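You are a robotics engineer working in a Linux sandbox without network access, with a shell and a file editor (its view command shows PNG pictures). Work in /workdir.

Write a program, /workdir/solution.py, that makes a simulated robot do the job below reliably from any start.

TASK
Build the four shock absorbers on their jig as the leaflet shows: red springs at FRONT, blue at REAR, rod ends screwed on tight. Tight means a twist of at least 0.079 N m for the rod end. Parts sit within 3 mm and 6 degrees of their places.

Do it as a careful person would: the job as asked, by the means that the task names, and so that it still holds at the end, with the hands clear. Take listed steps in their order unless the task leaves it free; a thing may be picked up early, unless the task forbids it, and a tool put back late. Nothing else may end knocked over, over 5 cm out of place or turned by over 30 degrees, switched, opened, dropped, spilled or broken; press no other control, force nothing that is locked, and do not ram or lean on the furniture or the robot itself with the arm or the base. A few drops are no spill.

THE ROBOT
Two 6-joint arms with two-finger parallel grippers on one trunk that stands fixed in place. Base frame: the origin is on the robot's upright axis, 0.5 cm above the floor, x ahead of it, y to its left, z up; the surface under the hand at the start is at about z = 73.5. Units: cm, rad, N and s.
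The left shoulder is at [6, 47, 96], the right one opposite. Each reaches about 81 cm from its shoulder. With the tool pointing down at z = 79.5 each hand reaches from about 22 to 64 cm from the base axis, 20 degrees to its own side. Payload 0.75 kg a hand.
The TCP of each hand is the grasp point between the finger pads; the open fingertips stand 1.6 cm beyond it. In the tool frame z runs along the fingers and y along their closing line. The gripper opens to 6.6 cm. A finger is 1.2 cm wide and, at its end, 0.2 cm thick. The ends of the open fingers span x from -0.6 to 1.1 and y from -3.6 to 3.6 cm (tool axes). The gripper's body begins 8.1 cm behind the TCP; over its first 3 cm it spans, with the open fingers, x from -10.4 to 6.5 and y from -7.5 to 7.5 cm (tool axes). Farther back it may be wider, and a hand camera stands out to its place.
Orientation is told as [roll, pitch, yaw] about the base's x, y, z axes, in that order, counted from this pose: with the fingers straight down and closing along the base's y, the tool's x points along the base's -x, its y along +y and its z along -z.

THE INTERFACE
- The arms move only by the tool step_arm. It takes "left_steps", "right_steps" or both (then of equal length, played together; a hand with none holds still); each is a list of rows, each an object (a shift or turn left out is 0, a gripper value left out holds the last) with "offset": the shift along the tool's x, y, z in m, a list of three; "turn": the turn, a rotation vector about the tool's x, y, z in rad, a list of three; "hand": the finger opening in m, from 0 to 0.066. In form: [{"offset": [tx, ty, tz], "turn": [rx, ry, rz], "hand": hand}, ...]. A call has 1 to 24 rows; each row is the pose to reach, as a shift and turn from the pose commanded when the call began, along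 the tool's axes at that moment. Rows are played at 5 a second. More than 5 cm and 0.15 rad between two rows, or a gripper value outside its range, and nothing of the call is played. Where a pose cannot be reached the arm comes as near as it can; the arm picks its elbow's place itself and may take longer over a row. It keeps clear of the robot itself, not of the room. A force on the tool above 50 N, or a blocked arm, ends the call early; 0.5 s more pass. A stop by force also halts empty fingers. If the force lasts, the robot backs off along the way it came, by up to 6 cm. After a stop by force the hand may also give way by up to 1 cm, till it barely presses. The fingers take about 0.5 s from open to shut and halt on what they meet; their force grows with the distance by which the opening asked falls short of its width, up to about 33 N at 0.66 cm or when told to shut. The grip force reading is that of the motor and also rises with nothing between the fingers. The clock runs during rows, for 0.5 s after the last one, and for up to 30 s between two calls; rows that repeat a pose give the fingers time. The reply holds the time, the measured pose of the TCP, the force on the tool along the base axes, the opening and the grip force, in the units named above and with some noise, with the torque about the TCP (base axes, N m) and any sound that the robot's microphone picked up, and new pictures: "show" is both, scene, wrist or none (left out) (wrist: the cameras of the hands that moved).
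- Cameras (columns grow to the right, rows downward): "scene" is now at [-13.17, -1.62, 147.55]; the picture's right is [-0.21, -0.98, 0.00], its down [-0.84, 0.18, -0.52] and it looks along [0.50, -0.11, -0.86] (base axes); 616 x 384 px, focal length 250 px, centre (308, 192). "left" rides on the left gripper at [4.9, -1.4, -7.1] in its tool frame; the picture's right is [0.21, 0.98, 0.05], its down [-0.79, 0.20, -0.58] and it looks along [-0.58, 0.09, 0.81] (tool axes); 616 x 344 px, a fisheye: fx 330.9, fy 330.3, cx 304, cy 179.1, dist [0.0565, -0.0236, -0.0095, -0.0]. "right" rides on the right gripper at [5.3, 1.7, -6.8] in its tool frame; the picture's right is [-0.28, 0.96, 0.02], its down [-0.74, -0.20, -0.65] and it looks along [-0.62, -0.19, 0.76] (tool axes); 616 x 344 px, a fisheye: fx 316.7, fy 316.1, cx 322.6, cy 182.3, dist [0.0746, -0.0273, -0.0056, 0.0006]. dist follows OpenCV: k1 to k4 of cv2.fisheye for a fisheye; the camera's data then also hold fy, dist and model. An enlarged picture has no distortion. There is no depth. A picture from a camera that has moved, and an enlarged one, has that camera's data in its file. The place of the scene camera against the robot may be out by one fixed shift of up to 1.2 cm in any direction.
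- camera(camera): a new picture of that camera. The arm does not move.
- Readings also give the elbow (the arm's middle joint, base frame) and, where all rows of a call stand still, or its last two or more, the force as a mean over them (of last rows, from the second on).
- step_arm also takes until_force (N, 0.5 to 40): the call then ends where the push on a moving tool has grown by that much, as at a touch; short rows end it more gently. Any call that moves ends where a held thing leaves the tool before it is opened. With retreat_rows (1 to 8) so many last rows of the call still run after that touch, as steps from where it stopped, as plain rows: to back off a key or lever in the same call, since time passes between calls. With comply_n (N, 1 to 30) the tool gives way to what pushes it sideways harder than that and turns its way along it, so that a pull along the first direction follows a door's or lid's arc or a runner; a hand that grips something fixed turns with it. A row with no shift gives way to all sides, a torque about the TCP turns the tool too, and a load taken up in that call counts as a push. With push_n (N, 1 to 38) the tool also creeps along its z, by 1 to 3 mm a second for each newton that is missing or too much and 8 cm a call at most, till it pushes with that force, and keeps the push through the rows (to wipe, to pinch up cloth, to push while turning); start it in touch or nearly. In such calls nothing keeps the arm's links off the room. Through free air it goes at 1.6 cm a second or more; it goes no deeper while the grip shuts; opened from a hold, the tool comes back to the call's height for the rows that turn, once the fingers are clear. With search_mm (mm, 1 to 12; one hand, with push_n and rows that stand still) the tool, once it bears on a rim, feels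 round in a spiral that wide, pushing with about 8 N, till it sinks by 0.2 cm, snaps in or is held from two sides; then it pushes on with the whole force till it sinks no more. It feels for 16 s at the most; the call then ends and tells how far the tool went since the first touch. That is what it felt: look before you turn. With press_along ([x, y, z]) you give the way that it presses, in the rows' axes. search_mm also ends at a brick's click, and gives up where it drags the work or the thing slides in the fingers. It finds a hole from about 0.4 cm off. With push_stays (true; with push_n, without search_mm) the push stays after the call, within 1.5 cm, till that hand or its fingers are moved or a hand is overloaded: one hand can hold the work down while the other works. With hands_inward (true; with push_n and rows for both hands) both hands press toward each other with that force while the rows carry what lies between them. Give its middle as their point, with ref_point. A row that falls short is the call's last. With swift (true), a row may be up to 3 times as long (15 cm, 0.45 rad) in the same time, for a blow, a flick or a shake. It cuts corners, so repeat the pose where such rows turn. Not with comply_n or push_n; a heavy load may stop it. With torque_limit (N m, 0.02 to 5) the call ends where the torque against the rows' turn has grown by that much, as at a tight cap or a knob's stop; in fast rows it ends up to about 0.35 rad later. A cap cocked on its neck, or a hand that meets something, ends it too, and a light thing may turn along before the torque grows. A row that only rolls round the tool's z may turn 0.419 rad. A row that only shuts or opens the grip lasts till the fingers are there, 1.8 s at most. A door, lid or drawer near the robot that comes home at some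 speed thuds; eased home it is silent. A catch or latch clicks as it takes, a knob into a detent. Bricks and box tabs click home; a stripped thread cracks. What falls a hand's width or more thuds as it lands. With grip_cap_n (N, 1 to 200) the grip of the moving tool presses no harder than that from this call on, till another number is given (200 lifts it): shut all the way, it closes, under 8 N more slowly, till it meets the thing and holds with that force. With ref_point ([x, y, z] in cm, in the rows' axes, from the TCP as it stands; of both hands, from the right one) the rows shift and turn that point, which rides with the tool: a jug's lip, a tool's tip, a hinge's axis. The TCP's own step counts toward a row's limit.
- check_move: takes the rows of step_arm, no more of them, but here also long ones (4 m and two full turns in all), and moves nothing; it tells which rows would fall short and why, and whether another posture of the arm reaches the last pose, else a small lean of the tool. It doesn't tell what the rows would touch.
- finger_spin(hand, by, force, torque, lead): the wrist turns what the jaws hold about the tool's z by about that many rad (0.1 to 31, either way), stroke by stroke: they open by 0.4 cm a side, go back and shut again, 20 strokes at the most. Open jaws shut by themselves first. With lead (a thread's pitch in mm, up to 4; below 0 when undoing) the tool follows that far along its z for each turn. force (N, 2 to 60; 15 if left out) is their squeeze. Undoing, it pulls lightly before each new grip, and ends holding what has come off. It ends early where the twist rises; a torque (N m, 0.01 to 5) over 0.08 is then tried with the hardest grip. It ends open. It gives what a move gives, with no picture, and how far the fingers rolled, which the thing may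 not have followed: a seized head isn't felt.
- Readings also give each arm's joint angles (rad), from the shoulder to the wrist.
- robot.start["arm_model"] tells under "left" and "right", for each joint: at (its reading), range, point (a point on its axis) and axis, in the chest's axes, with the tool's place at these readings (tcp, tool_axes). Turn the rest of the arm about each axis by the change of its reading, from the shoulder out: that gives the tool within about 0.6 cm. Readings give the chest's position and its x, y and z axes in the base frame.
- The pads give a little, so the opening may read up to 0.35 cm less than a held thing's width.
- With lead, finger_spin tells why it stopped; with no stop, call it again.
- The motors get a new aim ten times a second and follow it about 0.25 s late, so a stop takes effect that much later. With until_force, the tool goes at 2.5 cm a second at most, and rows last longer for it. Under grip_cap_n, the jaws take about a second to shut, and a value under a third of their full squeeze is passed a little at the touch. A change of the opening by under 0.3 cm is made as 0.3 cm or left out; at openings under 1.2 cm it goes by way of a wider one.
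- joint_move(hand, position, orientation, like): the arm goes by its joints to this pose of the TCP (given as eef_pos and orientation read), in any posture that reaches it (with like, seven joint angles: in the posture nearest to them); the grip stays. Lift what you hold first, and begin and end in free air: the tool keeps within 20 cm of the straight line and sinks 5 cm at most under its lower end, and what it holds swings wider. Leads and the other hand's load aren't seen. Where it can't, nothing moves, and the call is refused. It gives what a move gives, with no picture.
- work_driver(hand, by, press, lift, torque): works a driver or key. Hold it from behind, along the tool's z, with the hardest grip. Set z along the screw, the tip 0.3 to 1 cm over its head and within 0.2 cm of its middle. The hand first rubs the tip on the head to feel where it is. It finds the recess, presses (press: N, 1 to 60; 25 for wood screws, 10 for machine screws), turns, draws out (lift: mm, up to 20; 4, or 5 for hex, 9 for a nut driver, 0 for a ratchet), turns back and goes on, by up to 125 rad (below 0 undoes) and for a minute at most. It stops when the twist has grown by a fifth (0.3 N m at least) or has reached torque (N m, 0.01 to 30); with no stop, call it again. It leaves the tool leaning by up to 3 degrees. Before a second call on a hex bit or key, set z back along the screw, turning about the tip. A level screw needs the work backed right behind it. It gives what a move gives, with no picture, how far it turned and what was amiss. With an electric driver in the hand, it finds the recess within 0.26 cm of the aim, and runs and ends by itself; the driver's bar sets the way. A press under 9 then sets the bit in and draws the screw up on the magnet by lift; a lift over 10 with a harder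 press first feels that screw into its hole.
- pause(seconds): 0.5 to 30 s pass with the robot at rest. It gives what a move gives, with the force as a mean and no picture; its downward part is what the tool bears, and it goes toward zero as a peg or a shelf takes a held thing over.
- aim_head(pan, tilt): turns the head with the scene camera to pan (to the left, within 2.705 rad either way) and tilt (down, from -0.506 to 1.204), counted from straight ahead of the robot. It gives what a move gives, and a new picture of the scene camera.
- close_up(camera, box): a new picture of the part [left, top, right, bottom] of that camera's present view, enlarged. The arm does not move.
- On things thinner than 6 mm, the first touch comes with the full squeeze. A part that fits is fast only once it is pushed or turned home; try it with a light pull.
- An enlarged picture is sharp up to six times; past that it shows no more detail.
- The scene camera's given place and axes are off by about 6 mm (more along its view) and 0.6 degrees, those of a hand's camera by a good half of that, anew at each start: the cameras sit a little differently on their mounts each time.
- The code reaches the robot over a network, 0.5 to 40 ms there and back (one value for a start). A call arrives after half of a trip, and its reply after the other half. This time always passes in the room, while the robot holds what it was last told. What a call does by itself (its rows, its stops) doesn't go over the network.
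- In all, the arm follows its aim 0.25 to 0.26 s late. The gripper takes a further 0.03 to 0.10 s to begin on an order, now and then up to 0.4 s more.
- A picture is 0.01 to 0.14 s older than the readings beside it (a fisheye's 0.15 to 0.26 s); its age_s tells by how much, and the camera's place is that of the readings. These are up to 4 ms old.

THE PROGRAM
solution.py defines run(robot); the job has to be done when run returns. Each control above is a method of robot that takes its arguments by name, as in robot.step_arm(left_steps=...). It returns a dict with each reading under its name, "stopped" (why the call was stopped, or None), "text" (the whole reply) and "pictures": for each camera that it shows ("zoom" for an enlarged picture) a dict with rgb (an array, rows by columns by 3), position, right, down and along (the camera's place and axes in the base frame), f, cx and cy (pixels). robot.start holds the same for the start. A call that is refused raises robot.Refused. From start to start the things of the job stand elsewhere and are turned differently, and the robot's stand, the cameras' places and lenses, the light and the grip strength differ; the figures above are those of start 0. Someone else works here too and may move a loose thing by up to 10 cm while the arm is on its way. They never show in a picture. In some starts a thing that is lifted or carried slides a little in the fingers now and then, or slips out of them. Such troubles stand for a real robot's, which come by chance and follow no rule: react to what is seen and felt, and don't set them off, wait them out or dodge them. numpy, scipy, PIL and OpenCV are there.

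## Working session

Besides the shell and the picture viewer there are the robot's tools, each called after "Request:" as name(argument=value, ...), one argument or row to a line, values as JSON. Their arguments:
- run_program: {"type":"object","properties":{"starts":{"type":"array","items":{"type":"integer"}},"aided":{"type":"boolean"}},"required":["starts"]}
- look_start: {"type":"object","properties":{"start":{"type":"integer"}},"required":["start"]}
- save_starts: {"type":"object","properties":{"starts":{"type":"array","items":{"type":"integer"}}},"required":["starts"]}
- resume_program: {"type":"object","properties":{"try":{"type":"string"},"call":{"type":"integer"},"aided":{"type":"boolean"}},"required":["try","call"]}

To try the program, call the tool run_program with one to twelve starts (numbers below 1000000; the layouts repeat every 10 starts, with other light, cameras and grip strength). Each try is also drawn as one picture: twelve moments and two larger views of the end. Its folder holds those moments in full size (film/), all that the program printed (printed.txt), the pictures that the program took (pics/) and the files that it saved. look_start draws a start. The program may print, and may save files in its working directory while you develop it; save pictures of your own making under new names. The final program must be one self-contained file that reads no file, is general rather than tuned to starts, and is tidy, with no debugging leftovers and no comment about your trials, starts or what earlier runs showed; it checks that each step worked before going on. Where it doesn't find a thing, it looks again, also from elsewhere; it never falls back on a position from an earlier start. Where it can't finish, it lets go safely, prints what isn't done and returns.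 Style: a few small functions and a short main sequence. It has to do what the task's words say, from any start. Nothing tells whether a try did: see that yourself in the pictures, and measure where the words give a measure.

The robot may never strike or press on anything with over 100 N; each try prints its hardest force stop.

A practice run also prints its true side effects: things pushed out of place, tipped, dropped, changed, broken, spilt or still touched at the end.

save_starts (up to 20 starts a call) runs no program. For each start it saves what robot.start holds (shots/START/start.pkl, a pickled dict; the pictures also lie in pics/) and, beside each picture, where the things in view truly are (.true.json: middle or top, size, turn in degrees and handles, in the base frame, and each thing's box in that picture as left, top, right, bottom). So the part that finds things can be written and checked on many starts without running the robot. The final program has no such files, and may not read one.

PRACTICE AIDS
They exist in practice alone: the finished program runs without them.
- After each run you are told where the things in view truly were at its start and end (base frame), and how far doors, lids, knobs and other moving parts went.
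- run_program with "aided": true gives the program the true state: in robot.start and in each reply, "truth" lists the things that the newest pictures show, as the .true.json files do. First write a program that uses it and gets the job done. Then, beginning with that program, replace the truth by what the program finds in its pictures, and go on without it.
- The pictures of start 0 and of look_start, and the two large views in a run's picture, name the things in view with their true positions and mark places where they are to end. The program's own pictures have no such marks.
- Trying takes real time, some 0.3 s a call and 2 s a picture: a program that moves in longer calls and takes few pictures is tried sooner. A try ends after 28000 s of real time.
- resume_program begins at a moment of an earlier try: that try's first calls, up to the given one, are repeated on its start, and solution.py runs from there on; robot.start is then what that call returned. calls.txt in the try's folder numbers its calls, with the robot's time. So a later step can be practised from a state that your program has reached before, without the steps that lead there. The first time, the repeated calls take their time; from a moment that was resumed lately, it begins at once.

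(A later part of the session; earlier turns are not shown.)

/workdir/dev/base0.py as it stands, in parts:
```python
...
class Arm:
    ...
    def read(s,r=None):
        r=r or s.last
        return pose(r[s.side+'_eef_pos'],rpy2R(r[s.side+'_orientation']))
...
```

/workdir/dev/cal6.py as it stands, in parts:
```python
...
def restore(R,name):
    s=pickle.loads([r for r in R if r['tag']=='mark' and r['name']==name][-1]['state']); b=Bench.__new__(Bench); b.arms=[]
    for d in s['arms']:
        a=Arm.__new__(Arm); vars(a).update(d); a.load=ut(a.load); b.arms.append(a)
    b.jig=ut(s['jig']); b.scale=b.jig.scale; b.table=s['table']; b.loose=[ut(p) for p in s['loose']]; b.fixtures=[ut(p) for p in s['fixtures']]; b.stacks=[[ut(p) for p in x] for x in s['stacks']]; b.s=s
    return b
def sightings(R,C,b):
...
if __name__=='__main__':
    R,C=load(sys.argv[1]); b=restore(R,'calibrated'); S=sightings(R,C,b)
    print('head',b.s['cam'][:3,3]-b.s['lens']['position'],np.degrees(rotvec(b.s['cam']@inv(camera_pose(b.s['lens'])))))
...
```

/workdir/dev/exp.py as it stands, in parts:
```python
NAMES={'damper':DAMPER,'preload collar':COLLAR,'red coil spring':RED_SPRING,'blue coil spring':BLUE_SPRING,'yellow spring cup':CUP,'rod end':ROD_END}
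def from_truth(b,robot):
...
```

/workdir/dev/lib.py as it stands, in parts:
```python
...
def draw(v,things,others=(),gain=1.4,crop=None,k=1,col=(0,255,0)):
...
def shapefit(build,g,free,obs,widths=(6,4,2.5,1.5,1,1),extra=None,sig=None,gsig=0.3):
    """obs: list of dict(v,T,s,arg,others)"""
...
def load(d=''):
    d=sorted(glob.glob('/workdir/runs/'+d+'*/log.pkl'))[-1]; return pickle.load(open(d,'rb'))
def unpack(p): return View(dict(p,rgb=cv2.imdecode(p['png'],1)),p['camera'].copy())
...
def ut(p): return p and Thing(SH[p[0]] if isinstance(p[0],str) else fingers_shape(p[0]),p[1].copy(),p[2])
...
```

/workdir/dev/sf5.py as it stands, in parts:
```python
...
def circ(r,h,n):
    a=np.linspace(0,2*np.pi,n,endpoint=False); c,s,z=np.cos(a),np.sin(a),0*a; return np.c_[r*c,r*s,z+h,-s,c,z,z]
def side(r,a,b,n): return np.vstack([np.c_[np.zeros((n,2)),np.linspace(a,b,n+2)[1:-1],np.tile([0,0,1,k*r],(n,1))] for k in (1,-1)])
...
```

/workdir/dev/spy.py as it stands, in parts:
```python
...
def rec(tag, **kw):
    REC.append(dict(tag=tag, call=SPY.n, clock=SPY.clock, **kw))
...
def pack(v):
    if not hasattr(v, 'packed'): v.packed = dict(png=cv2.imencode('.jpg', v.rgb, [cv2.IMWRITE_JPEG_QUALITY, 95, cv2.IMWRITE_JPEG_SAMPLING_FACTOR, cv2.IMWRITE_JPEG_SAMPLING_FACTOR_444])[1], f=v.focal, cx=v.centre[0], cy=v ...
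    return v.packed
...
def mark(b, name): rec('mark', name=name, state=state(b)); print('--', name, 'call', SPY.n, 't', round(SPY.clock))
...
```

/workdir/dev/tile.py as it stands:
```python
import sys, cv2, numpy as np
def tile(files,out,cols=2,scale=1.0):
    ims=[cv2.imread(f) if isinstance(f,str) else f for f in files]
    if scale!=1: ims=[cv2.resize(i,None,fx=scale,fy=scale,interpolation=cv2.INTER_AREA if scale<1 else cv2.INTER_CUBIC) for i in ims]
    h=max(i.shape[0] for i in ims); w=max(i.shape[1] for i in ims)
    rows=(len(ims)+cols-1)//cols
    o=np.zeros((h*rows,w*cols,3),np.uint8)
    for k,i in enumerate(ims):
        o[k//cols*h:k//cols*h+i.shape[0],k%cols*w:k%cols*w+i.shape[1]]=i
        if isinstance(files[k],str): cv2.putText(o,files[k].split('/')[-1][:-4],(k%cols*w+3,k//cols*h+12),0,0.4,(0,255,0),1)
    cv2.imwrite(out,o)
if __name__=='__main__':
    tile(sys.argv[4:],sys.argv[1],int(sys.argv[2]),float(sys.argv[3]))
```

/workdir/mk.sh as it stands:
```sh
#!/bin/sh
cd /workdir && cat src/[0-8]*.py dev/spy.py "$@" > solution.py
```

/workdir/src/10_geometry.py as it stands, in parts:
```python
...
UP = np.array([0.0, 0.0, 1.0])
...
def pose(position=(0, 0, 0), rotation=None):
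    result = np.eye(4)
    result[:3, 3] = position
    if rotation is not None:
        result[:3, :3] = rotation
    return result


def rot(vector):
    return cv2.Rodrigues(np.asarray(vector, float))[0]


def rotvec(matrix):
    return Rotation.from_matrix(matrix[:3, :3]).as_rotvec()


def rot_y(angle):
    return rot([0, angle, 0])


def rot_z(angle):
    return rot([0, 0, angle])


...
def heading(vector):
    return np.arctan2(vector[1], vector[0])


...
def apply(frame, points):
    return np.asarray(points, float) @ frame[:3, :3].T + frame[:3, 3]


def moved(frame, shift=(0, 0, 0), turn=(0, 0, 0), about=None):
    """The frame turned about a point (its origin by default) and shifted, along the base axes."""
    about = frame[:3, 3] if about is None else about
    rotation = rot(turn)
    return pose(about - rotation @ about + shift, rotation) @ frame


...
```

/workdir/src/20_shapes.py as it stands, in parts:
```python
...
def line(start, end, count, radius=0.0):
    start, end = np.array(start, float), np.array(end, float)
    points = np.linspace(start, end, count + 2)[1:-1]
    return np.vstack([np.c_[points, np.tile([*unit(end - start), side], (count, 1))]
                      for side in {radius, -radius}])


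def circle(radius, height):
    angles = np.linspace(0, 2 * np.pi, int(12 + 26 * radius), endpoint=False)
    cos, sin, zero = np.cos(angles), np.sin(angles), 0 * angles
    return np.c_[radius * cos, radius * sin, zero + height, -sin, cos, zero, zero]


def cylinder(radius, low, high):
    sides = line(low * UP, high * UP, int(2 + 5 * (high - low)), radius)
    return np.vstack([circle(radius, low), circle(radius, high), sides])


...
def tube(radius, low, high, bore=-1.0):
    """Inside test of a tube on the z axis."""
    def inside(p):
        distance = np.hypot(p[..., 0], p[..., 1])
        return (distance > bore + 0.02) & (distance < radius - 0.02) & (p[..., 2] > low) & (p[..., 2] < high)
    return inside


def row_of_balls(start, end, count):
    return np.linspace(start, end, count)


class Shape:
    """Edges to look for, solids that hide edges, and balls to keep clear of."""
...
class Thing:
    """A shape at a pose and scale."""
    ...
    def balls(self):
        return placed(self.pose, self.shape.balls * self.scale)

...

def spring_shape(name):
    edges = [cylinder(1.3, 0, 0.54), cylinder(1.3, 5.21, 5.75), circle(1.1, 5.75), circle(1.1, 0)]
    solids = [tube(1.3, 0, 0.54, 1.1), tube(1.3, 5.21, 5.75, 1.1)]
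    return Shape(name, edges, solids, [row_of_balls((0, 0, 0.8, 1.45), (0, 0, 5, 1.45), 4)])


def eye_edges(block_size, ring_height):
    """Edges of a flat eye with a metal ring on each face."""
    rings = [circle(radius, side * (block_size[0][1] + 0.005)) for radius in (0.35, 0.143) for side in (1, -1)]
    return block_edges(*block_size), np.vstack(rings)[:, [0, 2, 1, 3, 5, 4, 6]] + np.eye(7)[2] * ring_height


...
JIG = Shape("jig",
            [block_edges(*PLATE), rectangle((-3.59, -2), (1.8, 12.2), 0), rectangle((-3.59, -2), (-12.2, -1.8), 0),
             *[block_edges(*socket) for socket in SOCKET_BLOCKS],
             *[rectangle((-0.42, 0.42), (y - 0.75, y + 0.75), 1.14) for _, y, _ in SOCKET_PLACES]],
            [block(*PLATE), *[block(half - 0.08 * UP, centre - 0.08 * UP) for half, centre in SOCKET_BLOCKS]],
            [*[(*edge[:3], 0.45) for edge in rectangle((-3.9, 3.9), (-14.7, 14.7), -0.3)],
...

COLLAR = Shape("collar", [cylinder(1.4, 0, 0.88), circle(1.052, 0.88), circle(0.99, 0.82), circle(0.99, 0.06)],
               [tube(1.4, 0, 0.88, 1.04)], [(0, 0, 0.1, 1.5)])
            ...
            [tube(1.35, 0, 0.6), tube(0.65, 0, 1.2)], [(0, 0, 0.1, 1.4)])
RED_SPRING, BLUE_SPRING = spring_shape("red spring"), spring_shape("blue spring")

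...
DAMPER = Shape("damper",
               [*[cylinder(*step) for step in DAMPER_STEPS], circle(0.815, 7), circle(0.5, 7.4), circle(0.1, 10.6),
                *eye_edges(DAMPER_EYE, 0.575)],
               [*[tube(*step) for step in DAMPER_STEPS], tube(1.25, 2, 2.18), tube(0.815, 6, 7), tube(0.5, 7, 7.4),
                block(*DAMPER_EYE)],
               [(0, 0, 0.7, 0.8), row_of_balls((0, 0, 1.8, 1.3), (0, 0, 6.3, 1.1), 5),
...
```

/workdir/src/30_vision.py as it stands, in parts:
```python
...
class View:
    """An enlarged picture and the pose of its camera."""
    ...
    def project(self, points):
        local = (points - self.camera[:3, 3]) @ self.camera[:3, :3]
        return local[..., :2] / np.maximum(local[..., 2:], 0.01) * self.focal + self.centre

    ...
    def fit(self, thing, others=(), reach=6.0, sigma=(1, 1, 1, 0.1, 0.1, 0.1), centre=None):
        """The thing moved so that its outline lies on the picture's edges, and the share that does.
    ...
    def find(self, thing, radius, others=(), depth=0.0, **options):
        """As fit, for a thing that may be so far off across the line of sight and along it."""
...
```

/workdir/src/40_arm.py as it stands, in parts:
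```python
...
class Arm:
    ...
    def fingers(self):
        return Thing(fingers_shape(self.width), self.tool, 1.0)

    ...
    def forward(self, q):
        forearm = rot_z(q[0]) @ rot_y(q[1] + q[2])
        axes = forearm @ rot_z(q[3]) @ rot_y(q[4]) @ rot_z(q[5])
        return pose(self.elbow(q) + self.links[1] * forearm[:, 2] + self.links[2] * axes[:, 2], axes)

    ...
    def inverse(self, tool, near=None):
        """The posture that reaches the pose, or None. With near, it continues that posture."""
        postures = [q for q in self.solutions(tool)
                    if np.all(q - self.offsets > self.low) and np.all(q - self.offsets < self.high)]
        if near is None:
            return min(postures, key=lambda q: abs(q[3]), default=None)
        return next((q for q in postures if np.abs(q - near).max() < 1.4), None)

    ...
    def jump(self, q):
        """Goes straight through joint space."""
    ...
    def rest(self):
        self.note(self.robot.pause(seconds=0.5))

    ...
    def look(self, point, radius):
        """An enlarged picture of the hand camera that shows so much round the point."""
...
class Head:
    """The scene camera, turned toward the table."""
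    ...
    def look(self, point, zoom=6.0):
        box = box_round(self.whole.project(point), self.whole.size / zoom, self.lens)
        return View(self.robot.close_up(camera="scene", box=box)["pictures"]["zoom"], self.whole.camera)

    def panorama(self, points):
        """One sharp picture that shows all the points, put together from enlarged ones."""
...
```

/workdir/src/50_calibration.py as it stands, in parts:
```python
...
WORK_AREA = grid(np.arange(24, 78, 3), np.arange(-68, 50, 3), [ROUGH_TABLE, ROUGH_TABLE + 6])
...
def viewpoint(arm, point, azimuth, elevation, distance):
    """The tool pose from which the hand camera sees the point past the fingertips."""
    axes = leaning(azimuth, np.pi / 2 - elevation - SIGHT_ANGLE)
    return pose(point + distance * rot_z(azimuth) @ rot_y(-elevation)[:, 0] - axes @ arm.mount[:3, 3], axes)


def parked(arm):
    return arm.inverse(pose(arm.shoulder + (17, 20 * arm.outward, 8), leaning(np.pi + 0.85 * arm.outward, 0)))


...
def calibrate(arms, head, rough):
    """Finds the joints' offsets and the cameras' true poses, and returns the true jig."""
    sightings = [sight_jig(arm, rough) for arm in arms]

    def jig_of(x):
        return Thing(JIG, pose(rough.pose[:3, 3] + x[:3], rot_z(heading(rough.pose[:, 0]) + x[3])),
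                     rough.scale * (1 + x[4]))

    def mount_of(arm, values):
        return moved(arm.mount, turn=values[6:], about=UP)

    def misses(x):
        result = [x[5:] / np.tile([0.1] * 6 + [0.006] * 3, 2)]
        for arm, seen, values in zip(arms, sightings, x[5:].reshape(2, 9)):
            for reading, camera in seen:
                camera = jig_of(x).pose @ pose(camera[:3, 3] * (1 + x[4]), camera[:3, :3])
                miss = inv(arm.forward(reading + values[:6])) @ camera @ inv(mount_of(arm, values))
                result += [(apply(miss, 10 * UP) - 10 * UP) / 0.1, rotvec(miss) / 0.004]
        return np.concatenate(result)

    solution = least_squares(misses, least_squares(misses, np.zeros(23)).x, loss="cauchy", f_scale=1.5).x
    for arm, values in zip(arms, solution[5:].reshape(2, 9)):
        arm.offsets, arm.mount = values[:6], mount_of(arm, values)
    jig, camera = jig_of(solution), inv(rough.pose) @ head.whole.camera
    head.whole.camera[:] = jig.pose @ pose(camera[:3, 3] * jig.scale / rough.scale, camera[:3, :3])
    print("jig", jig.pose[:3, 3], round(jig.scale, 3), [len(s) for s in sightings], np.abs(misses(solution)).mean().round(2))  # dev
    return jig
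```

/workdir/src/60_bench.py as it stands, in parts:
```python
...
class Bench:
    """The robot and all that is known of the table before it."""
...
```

```bash
cd /workdir/dev && cat > sf6.py <<'E'
from sf5 import *
R,C=load('017')
def cup(g,_):
    Rd,z0,z1,Rb,H,rh,Rs=g
    return Shape('c',[circ(Rd,z0,48),circ(Rd,z1,48),side(Rd,z0,z1,4),circ(Rb,z1,24),circ(Rb,H,24),side(Rb,z1,H,3),circ(rh,H,16),circ(Rs,0,36)],[tube(Rd,z0,z1),tube(Rb,0,H),tube(Rs,0,z1)],[(0,0,0,0)])
def spring(g,_):
    Ro,ri,rt,h,H,c=g; E=[]
    for a,b in ((0,h),(H-h,H)):
        E+=[circ(rt,a,48),circ(rt,b,48),circ(ri,a,40),circ(ri,b,40),side(Ro,a,b,4)]
    return Shape('s',E,[tube(rt,0,h,ri),tube(rt,H-h,H,ri)],[(0,0,0,0)])
ims=[]
for name,f,g,free in (('cup',cup,[1.4,.3,.8,.65,1.15,.22,1.05],[1,2,3,5,6]),('red spring',spring,[1.3,1.1,1.26,.55,5.85,0],[0,1,2,3]),('blue spring',spring,[1.3,1.1,1.26,.55,5.85,0],[0,1,2,3])):
  obs=[]
  for r in R:
    if 'view' not in r or r['thing'][0]!=name: continue
    v=unpack(r['view']); T=r.get('found',r['thing'])[1]; t=Thing(f(g,0),T,S); o=[ut(x) for x in r['others']]
    t,q=v.find(t,.6,o,depth=.5,sigma=(1,1,1,.005,.005,.05)); obs.append(dict(v=v,T=t.pose,s=S,others=o,T0=T))
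  g=shapefit(f,g,free,obs,widths=(8,6,4,4,3,2,1.5,1,1),sig=[1,1,1,.002,.002,.03]); print(g.round(3).tolist(),np.array([o['q'] for o in obs]))
  for o in obs: print(o['T'][:3,3],o['T0'][:3,3],np.degrees(rotvec(o['T']@inv(o['T0']))))
  ims+=[draw(o['v'],[Thing(f(g,None),o['T'],S)],o['others'],gain=1.5)[::-1,::-1] for o in (obs[1],obs[-1])]
tile(ims,'a.png',3)
E
python3 sf6.py
```

```text
[1.4, 0.346, 0.848, 0.702, 1.15, 0.234, 1.075] [0.847 0.805 0.314]
[ 29.974 -36.482  73.391] [ 29.862 -36.95   74.065] [-0.051 -0.084 -0.047]
[ 30.023 -36.483  73.392] [ 29.969 -36.896  73.991] [ 0.071  0.069 -0.013]
[ 30.268 -35.9    76.245] [ 30.052 -36.981  76.894] [-0.758 -0.342 -3.13 ]
[1.291, 1.093, 1.246, 0.543, 5.85, 0.0] [0.763 0.663 0.686 0.73  0.489 0.628 0.744]
[52.834 30.72  73.322] [52.813 30.714 73.324] [-1.163  0.178  0.734]
[52.865 30.582 73.279] [52.869 30.625 73.357] [-1.118  0.434  0.578]
[52.85  30.591 76.246] [52.872 30.738 76.395] [-1.475  0.207 -0.441]
[36.005 -0.139 90.624] [35.974 -0.018 90.734] [-1.564 -0.534 -0.822]
[35.819  0.601 89.835] [35.869  0.241 90.315] [ 0.391  0.211 -0.305]
[36.063 -0.076 90.614] [36.043 -0.048 90.74 ] [-0.909 -1.1    0.21 ]
[36.224 -1.527 91.525] [36.17  -1.361 91.567] [-1.446 -0.12   1.296]
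[1.293, 1.096, 1.249, 0.545, 5.85, 0.0] [0.67  0.627 0.626 0.583 0.525 0.676 0.749]
[51.725 19.541 73.358] [51.725 19.577 73.391] [-1.37   0.141  1.133]
[51.719 19.388 73.277] [51.703 19.458 73.348] [-1.473  0.085  0.795]
[51.688 19.496 76.286] [51.67  19.641 76.442] [-1.344 -0.274  2.067]
[36.115  0.933 91.352] [35.909  0.043 91.283] [ 0.438 -0.301 -0.3  ]
[36.198  1.379 90.02 ] [35.906  0.173 90.468] [ 0.409  0.03  -0.357]
[35.987  0.08  90.5  ] [35.976  0.035 90.706] [-0.175 -0.976  1.144]
[36.174 -1.525 91.611] [36.108 -1.372 91.687] [-1.367 -0.103  1.602]
```

View /workdir/dev/a.png

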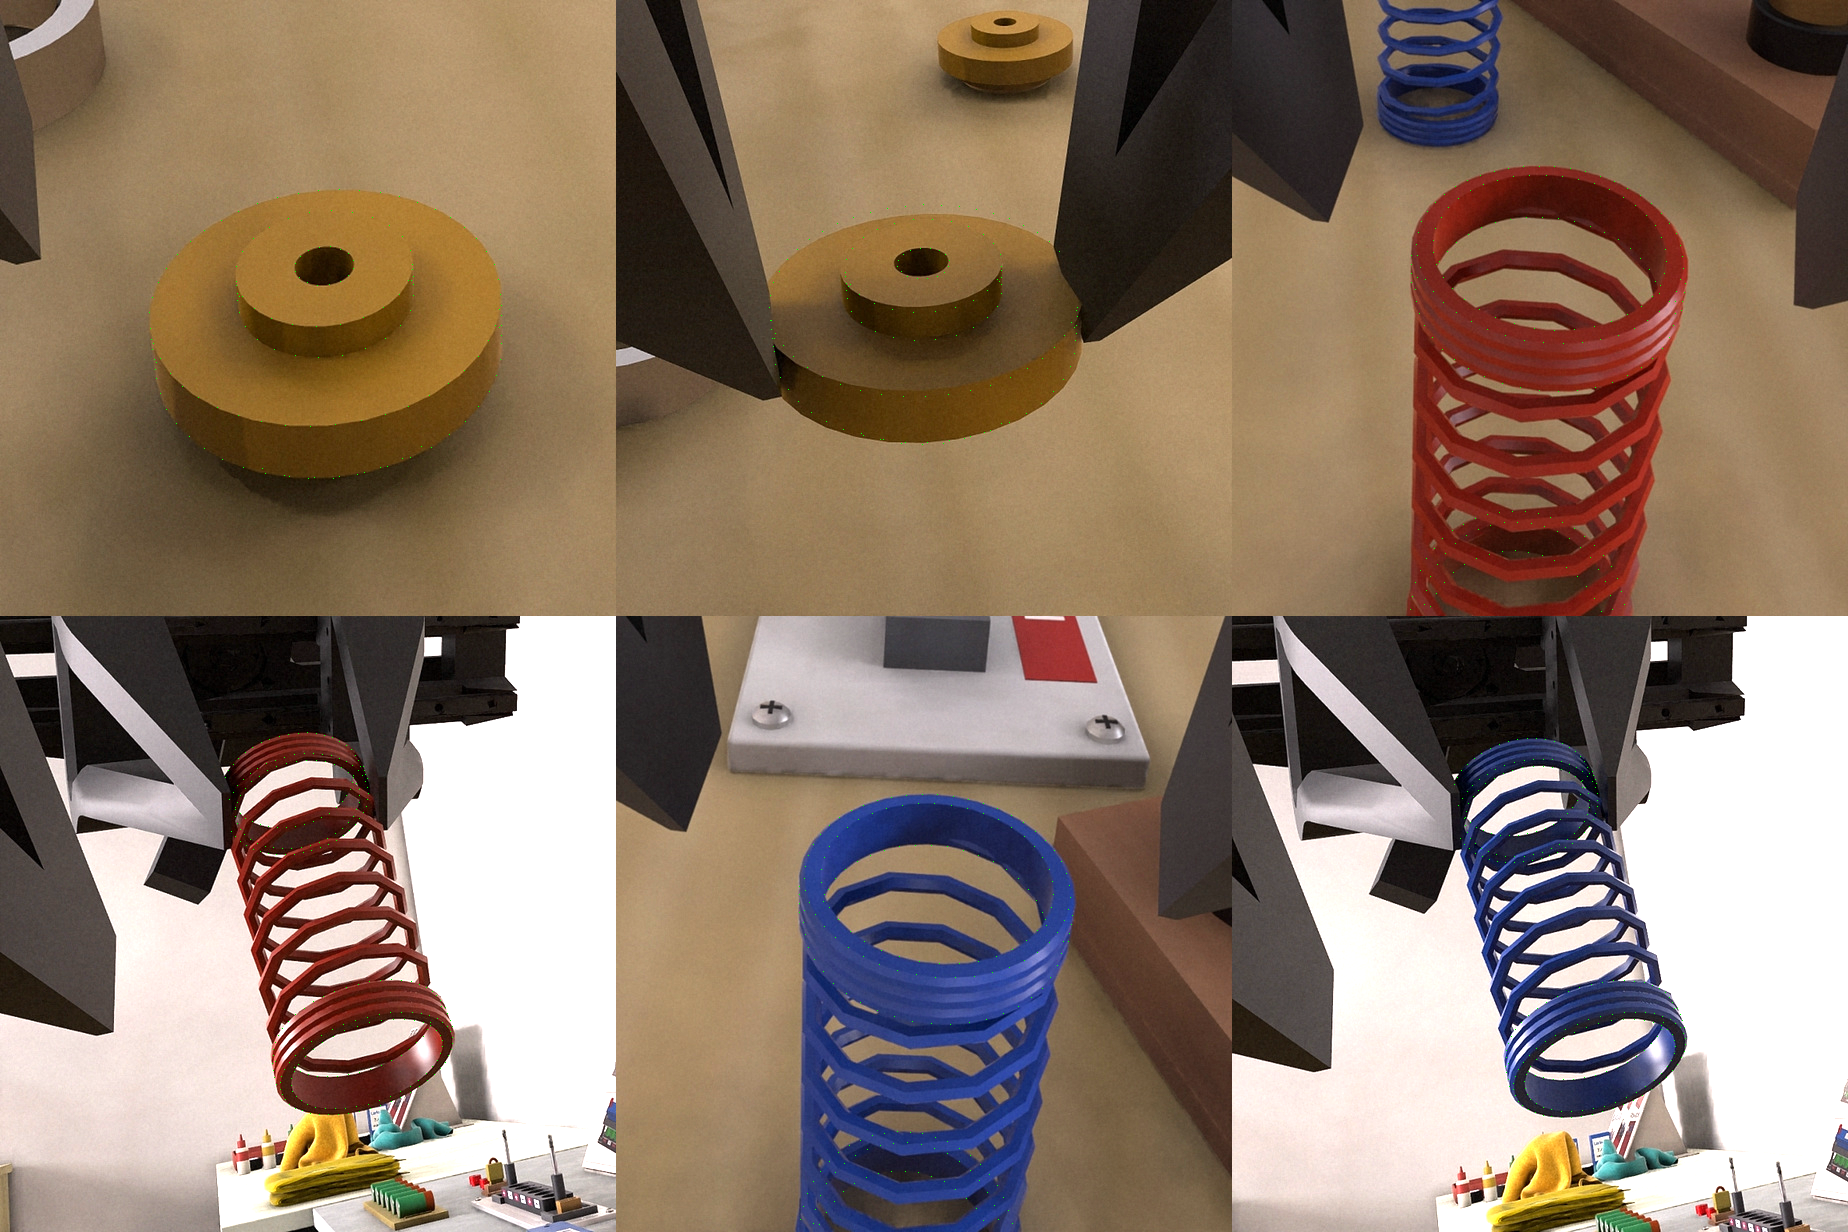

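```bash
cd /workdir && python3 - <<'E'
p='src/20_shapes.py'; s=open(p).read()
a=s.index("COLLAR = Shape"); b=s.index("RED_SPRING, BLUE")
s=s[:a]+'''COLLAR = Shape("collar", [cylinder(1.43, 0, 0.9), circle(1.075, 0.9), circle(1.015, 0.84), circle(1.015, 0.06)],
               [tube(1.43, 0, 0.9, 1.06)], [(0, 0, 0.1, 1.5)])
CUP_STEPS = [(1.07, 0, 0.35), (1.4, 0.35, 0.85), (0.7, 0.85, 1.15)]
CUP = Shape("cup", [*[cylinder(*step) for step in CUP_STEPS], circle(0.233, 1.15)],
            [tube(*step) for step in CUP_STEPS], [(0, 0, 0.1, 1.5)])
'''+s[b:]
a=s.index("def spring_shape"); b=s.index("def eye_edges")
s=s[:a]+'''def spring_shape(name):
    ends = [(0, 0.545), (5.305, 5.85)]
    edges = [circle(radius, height) for radius in (1.25, 1.095) for height in np.ravel(ends)]
    edges += [line(low * UP, high * UP, 4, 1.29) for low, high in ends]
    return Shape(name, edges, [tube(1.25, *end, 1.095) for end in ends],
                 [row_of_balls((0, 0, 0.8, 1.45), (0, 0, 5, 1.45), 4)])


'''+s[b:]
open(p,'w').write(s)
E
cd dev && cat > cal7.py <<'E'
from cal6 import *
NAMES={'damper':DAMPER,'preload collar':COLLAR,'red coil spring':RED_SPRING,'blue coil spring':BLUE_SPRING,'yellow spring cup':CUP}
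R,C=load('016'); b=restore(R,'calibrated'); S=sightings(R,C,b)
v=unpack([r for r in R if r['tag']=='pan'][0]['view']); TR=pickle.load(open('../shots/5/start.pkl','rb'))
import json; tr=json.load(open(glob.glob('../shots/5/pics/*scene*.true.json')[0])); tr=tr if isinstance(tr,list) else tr['things']
P=[];U=[]
for t in tr:
    if t['name'] not in NAMES: continue
    th=Thing(NAMES[t['name']],pose((*t['centre'][:2],73.38+.62*(t['name']=='damper'))),1.0)
    f,q=v.find(th,2,sigma=(1,1,.01,.001,.001,.001)); print(t['name'][:10],th.pose[:3,3],(f.pose-th.pose)[:3,3],round(q,2))
    if q>.45: P.append(th.middle); U.append(v.project(f.middle))
c0=v.camera.copy(); P=np.array(P)
def res(x): v.camera=moved(c0,x[:3],x[3:]); return (v.project(P)-U).ravel()
x=least_squares(res,np.zeros(6),loss='soft_l1').x; print(x,res(x).round(1))
j,q=v.find(Thing(JIG,b.jig.pose,1.0),2,sigma=(2,2,2,.003,.003,.1)); print('true jig',j.pose[:3,3],np.degrees(rotvec(j.pose)),q,'cal',b.jig.pose[:3,3],np.degrees(rotvec(b.jig.pose)),b.scale)
pickle.dump(j.pose,open('jig5.pkl','wb'))
E
python3 cal7.py
```

```text
damper [37.8 18.1 74. ] [0.129 0.775 0.26 ] 0.7
preload co [ 61.2  -32.    73.38] [0.952 1.473 0.261] 0.81
red coil s [52.8  29.6  73.38] [-0.165  0.996  0.225] 0.64
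yellow spr [ 28.6  -37.2   73.38] [1.148 0.804 0.285] 0.87
damper [43.8 20.  74. ] [0.092 0.912 0.296] 0.7
preload co [ 59.2  -22.4   73.38] [0.743 1.326 0.225] 0.82
red coil s [60.   19.4  73.38] [-0.     1.131  0.263] 0.62
yellow spr [ 56.8  -45.5   73.38] [1.19  1.386 0.272] 0.87
damper [39.7 12.  74. ] [0.255 0.866 0.304] 0.71
preload co [ 61.7  -13.2   73.38] [0.557 1.34  0.281] 0.83
blue coil  [63.1  -4.6  73.38] [0.342 1.342 0.331] 0.6
yellow spr [ 33.2  -23.6   73.38] [0.937 0.945 0.305] 0.85
damper [45.8 14.  74. ] [0.158 0.915 0.27 ] 0.68
preload co [ 25.7  -31.5   73.38] [1.097 0.828 0.204] 0.81
blue coil  [51.5  18.4  73.38] [-0.004  0.981  0.236] 0.61
yellow spr [ 60.2  -36.7   73.38] [1.049 1.471 0.327] 0.84
[-0.818 -0.222  0.05   0.002 -0.001 -0.017] [-0.4 -0.3  0.9  0.1  0.5 -0.5 -1.9 -0.3  0.7  0.7 -0.4 -0.7 -0.3  0.3 -0.2 -0.1  0.2  0.6 -0.2 -0.   0.   0.1  0.5  0.6 -0.6  0.   0.5 -0.7 -0.6 -1.   0.7  0.9]
true jig [50.108 -5.936 73.826] [ 0.034 -0.09  -2.114] 0.8595434871012342 cal [50.558 -4.809 74.166] [ 0.     0.    -1.095] 0.9941801178620404
```

```bash
cd /workdir/dev && cat > cal8.py <<'E'
from cal6 import *
R,C=load('016'); b=restore(R,'calibrated'); S=sightings(R,C,b); J=pickle.load(open('jig5.pkl','rb')); J=pose(J[:3,3],rot_z(heading(J[:,0])))
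def loads(a,q):
    hand=a.forward(q)[:3,2]; fa=rot_z(q[0])@rot_y(q[1]+q[2]); w=np.cross(UP,hand); h=hand@rot_z(q[0])[:,0]
    return np.array([0,np.sin(q[1])+.6*np.sin(q[1]+q[2])+.15*h,.6*np.sin(q[1]+q[2])+.15*h,w@fa[:,2],w@fa@rot_z(q[3])[:,1],0])
G={'off':range(0,6),'mrot':range(6,9),'base':range(9,12),'tool':range(12,15),'flex':range(16,20),'links':range(21,23),'trot':[23],'scale':[24]}
for a,s in zip(b.arms,S):
  L0=list(a.links)
  for keys in (['off','mrot'],['off','mrot','base'],['off','mrot','tool'],['off','mrot','flex'],['off','mrot','links'],['off','mrot','trot'],['off','mrot','scale'],['off','mrot','flex','base']):
    idx=[i for k in keys for i in G[k]]
    def res(y):
        x=np.zeros(25); x[idx]=y; out=[x[6:9]/.01]; a.links=[L0[0]+x[21],L0[1]+x[22],L0[2]]
        for q,cam,sh,sc in s:
            cam=J@pose(cam[:3,3]*(1+x[24])/sc,cam[:3,:3]); T=pose(x[9:12])@a.forward(q+x[:6]+x[15:21]*loads(a,q))@pose(x[12:15],rot([x[23],0,0]))
            m=inv(T)@cam@inv(moved(a.mount,turn=x[6:9],about=UP)); out+=[(apply(m,15*UP)-15*UP)/.05,rotvec(m)/.002]
        return np.concatenate(out)
    r=least_squares(res,np.zeros(len(idx))); x=np.zeros(25); x[idx]=r.x
    print(a.side,round(r.cost,1),*[(k,(x[list(G[k])]*(1 if k in('base','tool','links') else 57.3)).round(2).tolist()) for k in keys])
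E
python3 cal8.py
```

```text
left 53.4 ('off', [-0.85, 0.76, -0.6, 3.17, -0.01, -2.26]) ('mrot', [-0.07, 0.1, -0.0])
left 22.1 ('off', [-0.91, -0.12, 0.16, 3.25, 0.1, -2.33]) ('mrot', [-0.05, 0.21, -0.0]) ('base', [0.25, -0.33, -0.34])
left 41.3 ('off', [-0.92, 0.31, -0.22, 3.21, -0.08, -2.33]) ('mrot', [-0.1, 0.26, 0.0]) ('tool', [-0.1, 0.01, 0.24])
left 36.7 ('off', [-0.85, 1.43, -2.4, 3.15, 0.12, -2.27]) ('mrot', [-0.07, 0.18, 0.0]) ('flex', [-0.54, 2.88, -0.33, -0.82])
left 28.5 ('off', [-0.88, 0.37, -0.12, 3.23, 0.09, -2.32]) ('mrot', [-0.02, 0.01, -0.0]) ('links', [-0.02, 0.32])
left 53.4 ('off', [-0.85, 0.76, -0.6, 3.17, -0.01, -2.26]) ('mrot', [0.07, 0.1, -0.0]) ('trot', [-0.14])
left 42.5 ('off', [-0.9, 0.36, -0.26, 3.21, -0.07, -2.32]) ('mrot', [-0.09, 0.25, -0.0]) ('scale', [0.34])
left 13.0 ('off', [-0.82, -0.45, -1.34, 3.37, 0.2, -2.27]) ('mrot', [0.08, -0.14, 0.0]) ('flex', [0.03, 3.52, 1.18, -0.98]) ('base', [0.31, -0.6, -0.18])
right 334.5 ('off', [0.26, -1.7, 2.41, 2.54, -5.02, 1.06]) ('mrot', [0.35, 0.1, 0.0])
right 26.2 ('off', [-0.78, 0.03, 0.03, 2.69, -4.55, -0.01]) ('mrot', [0.02, 0.03, -0.0]) ('base', [-1.38, -0.34, -0.06])
right 130.4 ('off', [-0.01, -0.8, 1.12, 2.65, -4.38, 0.72]) ('mrot', [0.18, -0.3, 0.0]) ('tool', [0.63, 0.05, -0.24])
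right 116.4 ('off', [0.31, -2.67, 3.34, 2.13, -4.75, 1.17]) ('mrot', [0.05, -0.57, 0.0]) ('flex', [0.91, -1.55, 3.1, 0.55])
right 208.8 ('off', [0.27, -0.86, 1.39, 2.5, -5.14, 1.07]) ('mrot', [0.39, 0.26, 0.0]) ('links', [-0.15, -0.65])
right 334.5 ('off', [0.26, -1.7, 2.41, 2.53, -5.02, 1.07]) ('mrot', [0.19, 0.1, -0.01]) ('trot', [0.16])
right 198.8 ('off', [0.04, -0.57, 1.66, 2.61, -4.91, 0.85]) ('mrot', [0.14, -0.36, 0.0]) ('scale', [-0.96])
right 19.2 ('off', [-0.78, 0.15, 0.43, 2.58, -4.57, 0.02]) ('mrot', [-0.09, -0.34, -0.0]) ('flex', [-0.1, -0.18, 1.17, -0.04]) ('base', [-1.29, -0.23, 0.14])
```

```bash
cd /workdir && cat > dev/m2.py <<'E'
def main(robot):
    b=Bench(robot); rec('pan',view=pack(b.overview),truth=list({(t['name'],*t['centre']):t for t in robot.seen}.values())); mark(b,'calibrated')
    rng=np.random.default_rng(1); View.find=_find
    for arm in b.arms:
        n=0
        while n<26:
            P=b.jig.middle+rng.normal(size=3)*(2,4,0)
            T=viewpoint(arm,P,np.pi-arm.outward*rng.uniform(-1,2.4),rng.uniform(.35,1.25),rng.uniform(22,42))@pose(rotation=rot_z(rng.normal()*.4))
            q=arm.inverse(T)
            if q is None: continue
            B=np.vstack([arm.balls(x,arm.fingers.shape.balls) for x in np.linspace(arm.posture,q,8)])
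            if (B[:,2]-B[:,3]).min()<b.table+13.5 or B[:,0].max()>64: continue
            q0=arm.reading
            try: arm.jump(q)
            except robot.Refused as e: print('ref',q0,q); continue
            arm.rest(); n+=1; v=arm.look(b.jig.middle,18)
            j,s=v.find(b.jig,1.2,[arm.fingers],sigma=[2]*3+[.01]*3); j,s=v.fit(j,[arm.fingers],sigma=[5]*6)
            rec('cal',side=arm.side,q=arm.reading,q0=q0,cam=inv(j.pose)@v.camera,share=s,scale=b.scale)
        arm.jump(parked(arm))
E
./mk.sh dev/exp.py dev/m2.py
```

```text
(no output)
```

Request:
run_program(
  starts=[6,1],
  aided=true,
)

```text
start 6: the simulator could not run this start; take another

start 1: the program ran to its end; ended at 7 s after 14 calls; force stops 0; side effects: none; picture: runs/018_start1/film.png
truly, at the start (base frame, cm): damper middle [36.8, 17.1, 80.7], turned -158.0 degrees; preload collar middle [64.7, 6.8, 75.3], turned 127.0 degrees; red coil spring middle [56.0, 15.3, 77.7], turned -48.0 degrees; yellow spring cup middle [63.9, -39.0, 75.4], turned 142.0 degrees; damper middle [43.0, 17.9, 80.7], turned -122.0 degrees; preload collar middle [66.4, -24.6, 75.3], turned 149.0 degrees; red coil spring middle [62.2, 1.8, 77.7], turned -42.0 degrees; yellow spring cup middle [56.8, -37.3, 75.4], turned -12.0 degrees; damper middle [37.6, 10.9, 80.7], turned -22.0 degrees; preload collar middle [52.6, -41.0, 75.3], turned -19.0 degrees; blue coil spring middle [50.9, 28.7, 77.7], turned -145.0 degrees; yellow spring cup middle [72.1, -21.2, 75.4], turned -157.0 degrees; damper middle [43.8, 11.7, 80.7], turned 143.0 degrees; preload collar middle [65.0, -7.9, 75.3], turned -88.0 degrees; blue coil spring middle [52.3, 24.6, 77.7], turned -109.0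 degrees; yellow spring cup middle [42.5, -10.2, 75.4], turned -178.0 degrees
truly, at the end (base frame, cm): damper middle [36.8, 17.1, 80.7], turned -158.0 degrees; red coil spring middle [56.0, 15.3, 77.7], turned -48.0 degrees; yellow spring cup middle [63.9, -39.0, 75.4], turned 142.0 degrees; damper middle [43.0, 17.9, 80.7], turned -122.0 degrees; preload collar middle [66.4, -24.6, 75.3], turned 149.0 degrees; red coil spring middle [62.2, 1.8, 77.7], turned -42.0 degrees; yellow spring cup middle [56.8, -37.3, 75.4], turned -12.0 degrees; damper middle [37.6, 10.9, 80.7], turned -22.0 degrees; preload collar middle [52.6, -41.0, 75.3], turned -19.0 degrees; blue coil spring middle [50.9, 28.7, 77.7], turned -145.0 degrees; damper middle [43.8, 11.7, 80.7], turned 143.0 degrees; blue coil spring middle [52.3, 24.6, 77.7], turned -109.0 degrees; yellow spring cup middle [42.5, -10.2, 75.4], turned -178.0 degrees; rod end middle [51.0, -24.2, 75.3], turned -86.0 degrees; rod end middle [39.0, -24.8, 77.0], turned -91.0 degrees; rod end middle [43.4, -28.0, 77.0], turned -61.0 degrees
Traceback (most recent call last):
  File "solution.py", line 919, in run
    try: main(SPY)
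         ~~~~^^^^^
  File "solution.py", line 933, in main
    b=Bench(robot); rec('pan',view=pack(b.overview),truth=list({(t['name'],*t['centre']):t for t in robot.seen}.values())); mark(b,'calibrated')
  File "solution.py", line 711, in __init__
    self.jig = calibrate(self.arms, self.head, find_jig(self.overview))
                                               ~~~~~~~~^^^^^^^^^^^^^^^
  File "solution.py", line 640, in find_jig
    raise Setback("the jig is not in view")
<run_path>.Setback: the jig is not in view

real time 7 cpu 1 sim 6
```

```bash
cd /workdir/dev && ls ../runs/018_start1/pics | tr '\n' ' ' && python3 tile.py a.png 4 0.8 ../runs/018_start1/pics/00[4-9]*.png ../runs/018_start1/pics/01*.png
```

```text
000_left.json 000_left.png 000_right.json 000_right.png 000_scene.json 000_scene.png 004_scene.json 004_scene.png 005_zoom.json 005_zoom.png 006_zoom.json 006_zoom.png 007_zoom.json 007_zoom.png 008_zoom.json 008_zoom.png 009_zoom.json 009_zoom.png 010_zoom.json 010_zoom.png 011_zoom.json 011_zoom.png 012_zoom.json 012_zoom.png 013_zoom.json 013_zoom.png 014_zoom.json 014_zoom.png 015_zoom.json 015_zoom.png 
```

View /workdir/dev/a.png

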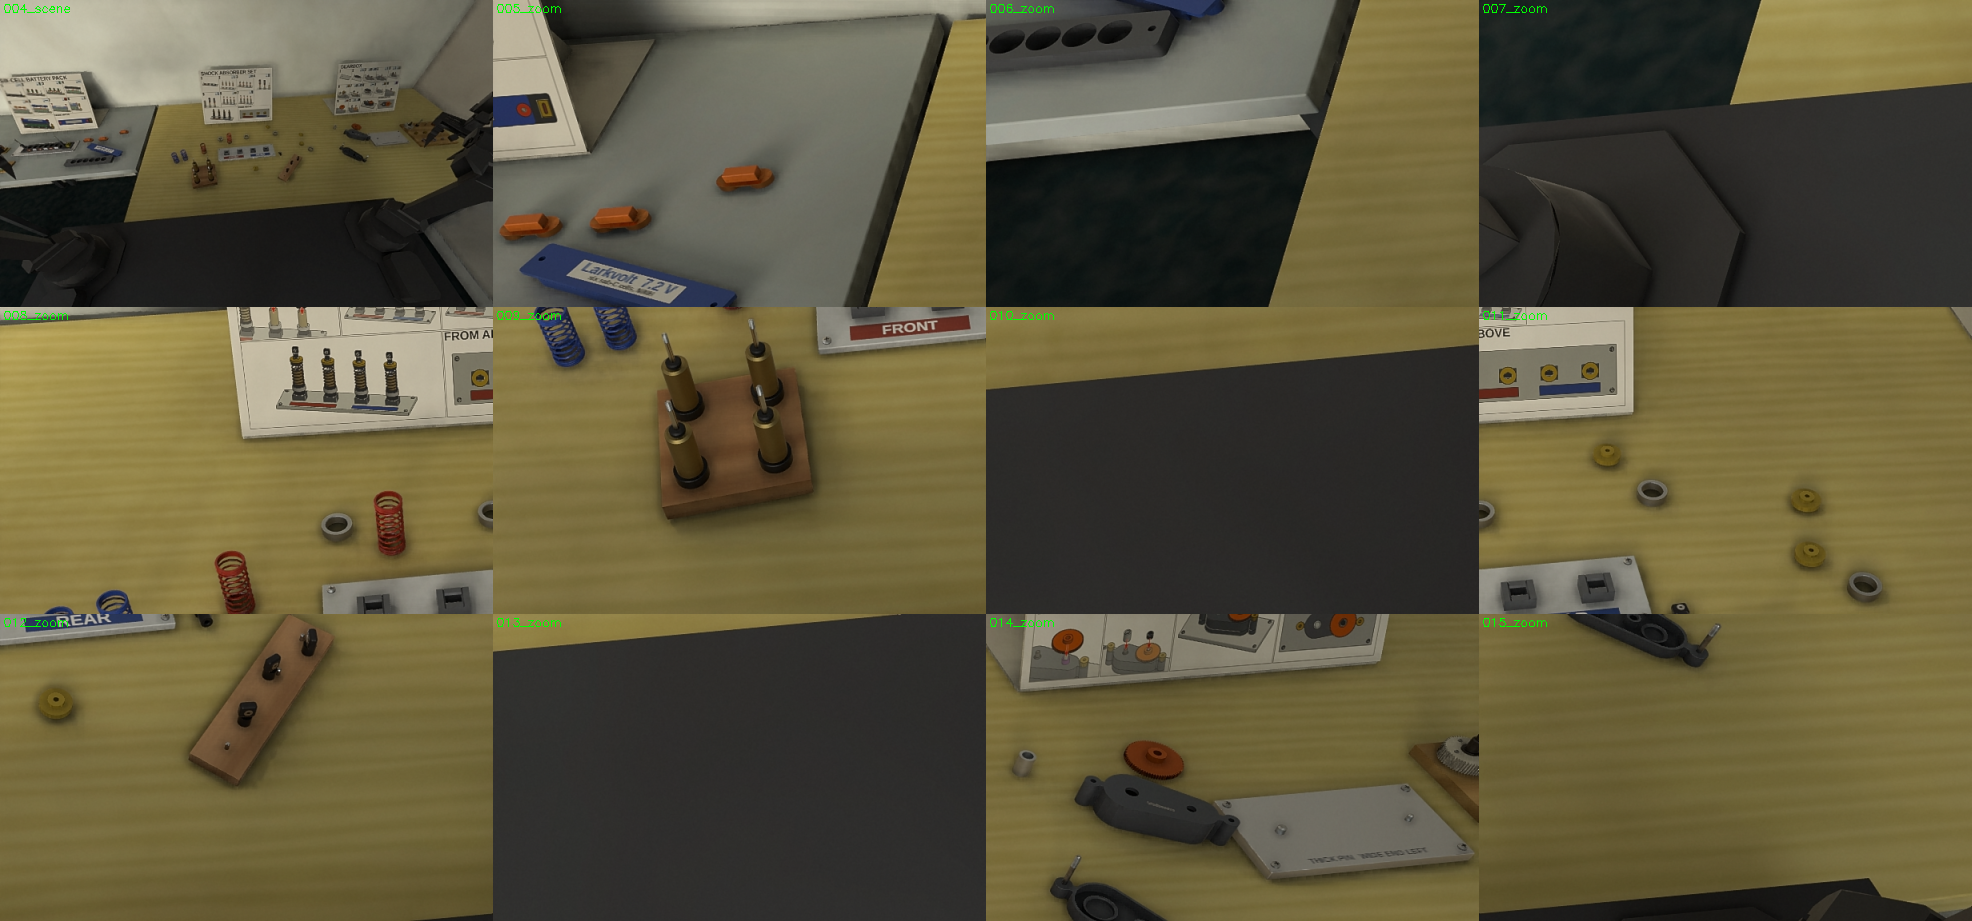

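```bash
cd /workdir/dev && cat > v.py <<'E'
from lib import *
d=pickle.load(open(f'../runs/004_start1/survey.pkl','rb'))
for a,b in d: 
    p=a if isinstance(a,dict) else b
    print({k:(v.shape if hasattr(v,'shape') and np.ndim(v)>1 else v) for k,v in p.items() if k in('rgb','f','cx','cy','position','along')})
E
python3 v.py; cat ../runs/018_start1/pics/005_zoom.json; ls ../runs/004_start6/pics | head -40 | tr '\n' ' '
```

```text
{'position': array([-11.75,  -0.88, 149.05]), 'along': array([ 0.657, -0.065, -0.751]), 'f': 236.2, 'cx': 308.0, 'cy': 192.0, 'rgb': (384, 616, 3)}
{'position': array([-11.75,  -0.88, 149.05]), 'along': array([ 0.657, -0.065, -0.751]), 'f': 1412.8, 'cx': 819.3, 'cy': 257.8, 'rgb': (384, 616, 3)}
{'position': array([-11.75,  -0.88, 149.05]), 'along': array([ 0.657, -0.065, -0.751]), 'f': 1412.8, 'cx': 424.6, 'cy': 257.8, 'rgb': (384, 616, 3)}
{'position': array([-11.75,  -0.88, 149.05]), 'along': array([ 0.657, -0.065, -0.751]), 'f': 1412.8, 'cx': 23.9, 'cy': 257.8, 'rgb': (384, 616, 3)}
{'position': array([-11.75,  -0.88, 149.05]), 'along': array([ 0.657, -0.065, -0.751]), 'f': 1412.8, 'cx': -370.8, 'cy': 257.8, 'rgb': (384, 616, 3)}
{'position': array([-11.75,  -0.88, 149.05]), 'along': array([ 0.657, -0.065, -0.751]), 'f': 1412.8, 'cx': 819.3, 'cy': 66.4, 'rgb': (384, 616, 3)}
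{'position': array([-11.75,  -0.88, 149.05]), 'along': array([ 0.657, -0.065, -0.751]), 'f': 1412.8, 'cx': 424.6, 'cy': 66.4, 'rgb': (384, 616, 3)}
{'position': array([-11.75,  -0.88, 149.05]), 'along': array([ 0.657, -0.065, -0.751]), 'f': 1412.8, 'cx': 23.9, 'cy': 66.4, 'rgb': (384, 616, 3)}
{'position': array([-11.75,  -0.88, 149.05]), 'along': array([ 0.657, -0.065, -0.751]), 'f': 1412.8, 'cx': -370.8, 'cy': 66.4, 'rgb': (384, 616, 3)}
{'position': array([-11.75,  -0.88, 149.05]), 'along': array([ 0.657, -0.065, -0.751]), 'f': 1412.8, 'cx': 819.3, 'cy': -119.0, 'rgb': (384, 616, 3)}
{'position': array([-11.75,  -0.88, 149.05]), 'along': array([ 0.657, -0.065, -0.751]), 'f': 1412.8, 'cx': 424.6, 'cy': -119.0, 'rgb': (384, 616, 3)}
{'position': array([-11.75,  -0.88, 149.05]), 'along': array([ 0.657, -0.065, -0.751]), 'f': 1412.8, 'cx': 23.9, 'cy': -119.0, 'rgb': (384, 616, 3)}
{'position': array([-11.75,  -0.88, 149.05]), 'along': array([ 0.657, -0.065, -0.751]), 'f': 1412.8, 'cx': -370.8, 'cy': -119.0, 'rgb': (384, 616, 3)}
{"position": [-11.74, -0.9, 149.06], "right": [-0.1005, -0.9949, 0.0], "down": [-0.7469, 0.0754, -0.6607], "along": [0.6574, -0.0664, -0.7507], "f": 1417.3, "cx": 1232.0, "cy": 384.0, "age_s": 0.034}000_left.json 000_left.png 000_right.json 000_right.png 000_scene.json 000_scene.png 003_scene.json 003_scene.png 004_zoom.json 004_zoom.png 005_zoom.json 005_zoom.png 006_zoom.json 006_zoom.png 007_zoom.json 007_zoom.png 008_zoom.json 008_zoom.png 009_zoom.json 009_zoom.png 010_zoom.json 010_zoom.png 011_zoom.json 011_zoom.png 012_zoom.json 012_zoom.png 013_zoom.json 013_zoom.png 014_zoom.json 014_zoom.png 015_zoom.json 015_zoom.png 
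```

```bash
cd /workdir/dev && cat > mkpan.py <<'E'
from lib import *
T=pickle.load(open('truth10.pkl','rb')); out={}
class Fake:
    def __init__(s,pics):
        s.p=pics[0]; s.F=6*s.p['f']; big=cv2.resize(s.p['rgb'],None,fx=6,fy=6); base=big.copy()
        for t in pics[1:]:
            k=s.F/t['f']; M=np.array([[k,0,6*308-k*t['cx']],[0,k,6*192-k*t['cy']]]); w=cv2.warpAffine(t['rgb'],M,big.shape[1::-1],flags=cv2.INTER_CUBIC,borderMode=cv2.BORDER_REPLICATE); m=cv2.warpAffine(np.ones((384,616),np.uint8),M,big.shape[1::-1],flags=cv2.INTER_NEAREST)>0
            big[m]=np.clip(w[m]*np.median((base[m]+1.)/(w[m]+1.),axis=0),0,255)
        s.big=big
    def aim_head(s,**k): return {'pictures':{'scene':s.p}}
    def close_up(s,camera,box):
        l,t,r,b=np.round(np.array(box)*6).astype(int); return {'pictures':{'zoom':dict(rgb=s.big[t:b,l:r],f=s.F,cx=6*308-l,cy=6*192-t)}}
for s in range(10):
    d=pickle.load(open(f'../runs/004_start{s}/survey.pkl','rb')); pics=[a if isinstance(a,dict) else b for a,b in d]
    h=Head(Fake(pics)); v=h.panorama(WORK_AREA); rgb=pics[0]['rgb']
    print(s,'wall',np.median(rgb[5:50,200:400],axis=(0,1)),'deck',np.mean(rgb[320:380,220:380],axis=(0,1)),v.size,round(v.noise,2))
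    cv2.imwrite(f'pan{s}.png',v.rgb[:,:,::-1]); out[s]=dict(f=v.focal,cx=v.centre[0],cy=v.centre[1],camera=v.camera,truth=T[s],whole=rgb)
pickle.dump(out,open('pans.pkl','wb'))
tile([cv2.imread(f'pan{s}.png')[60:800,500:2200] for s in range(10)],'a.png',2,.58)
E
python3 mkpan.py
```

```text
0 wall [196. 197. 174.] deck [44.286 45.883 42.37 ] [2464 1152] 1.24
1 wall [160. 157. 137.] deck [26.778 26.224 25.368] [2464 1152] 0.83
2 wall [163. 159. 142.] deck [34.504 35.327 34.314] [2464 1152] 1.33
3 wall [162. 178. 165.] deck [33.268 38.129 36.874] [3696 1536] 0.8
4 wall [230. 222. 185.] deck [58.094 57.596 54.01 ] [2464 1152] 1.47
5 wall [205. 191. 182.] deck [35.309 32.702 31.888] [3696 1152] 1.29
6 wall [185. 174. 166.] deck [34.235 33.97  35.413] [2464 1152] 1.43
7 wall [208. 195. 188.] deck [35.359 33.765 34.849] [2464 1152] 1.93
8 wall [213. 189. 172.] deck [30.773 27.637 26.142] [3080 1152] 0.8
9 wall [168. 167. 143.] deck [27.959 27.844 25.172] [3696 1152] 1.12
```

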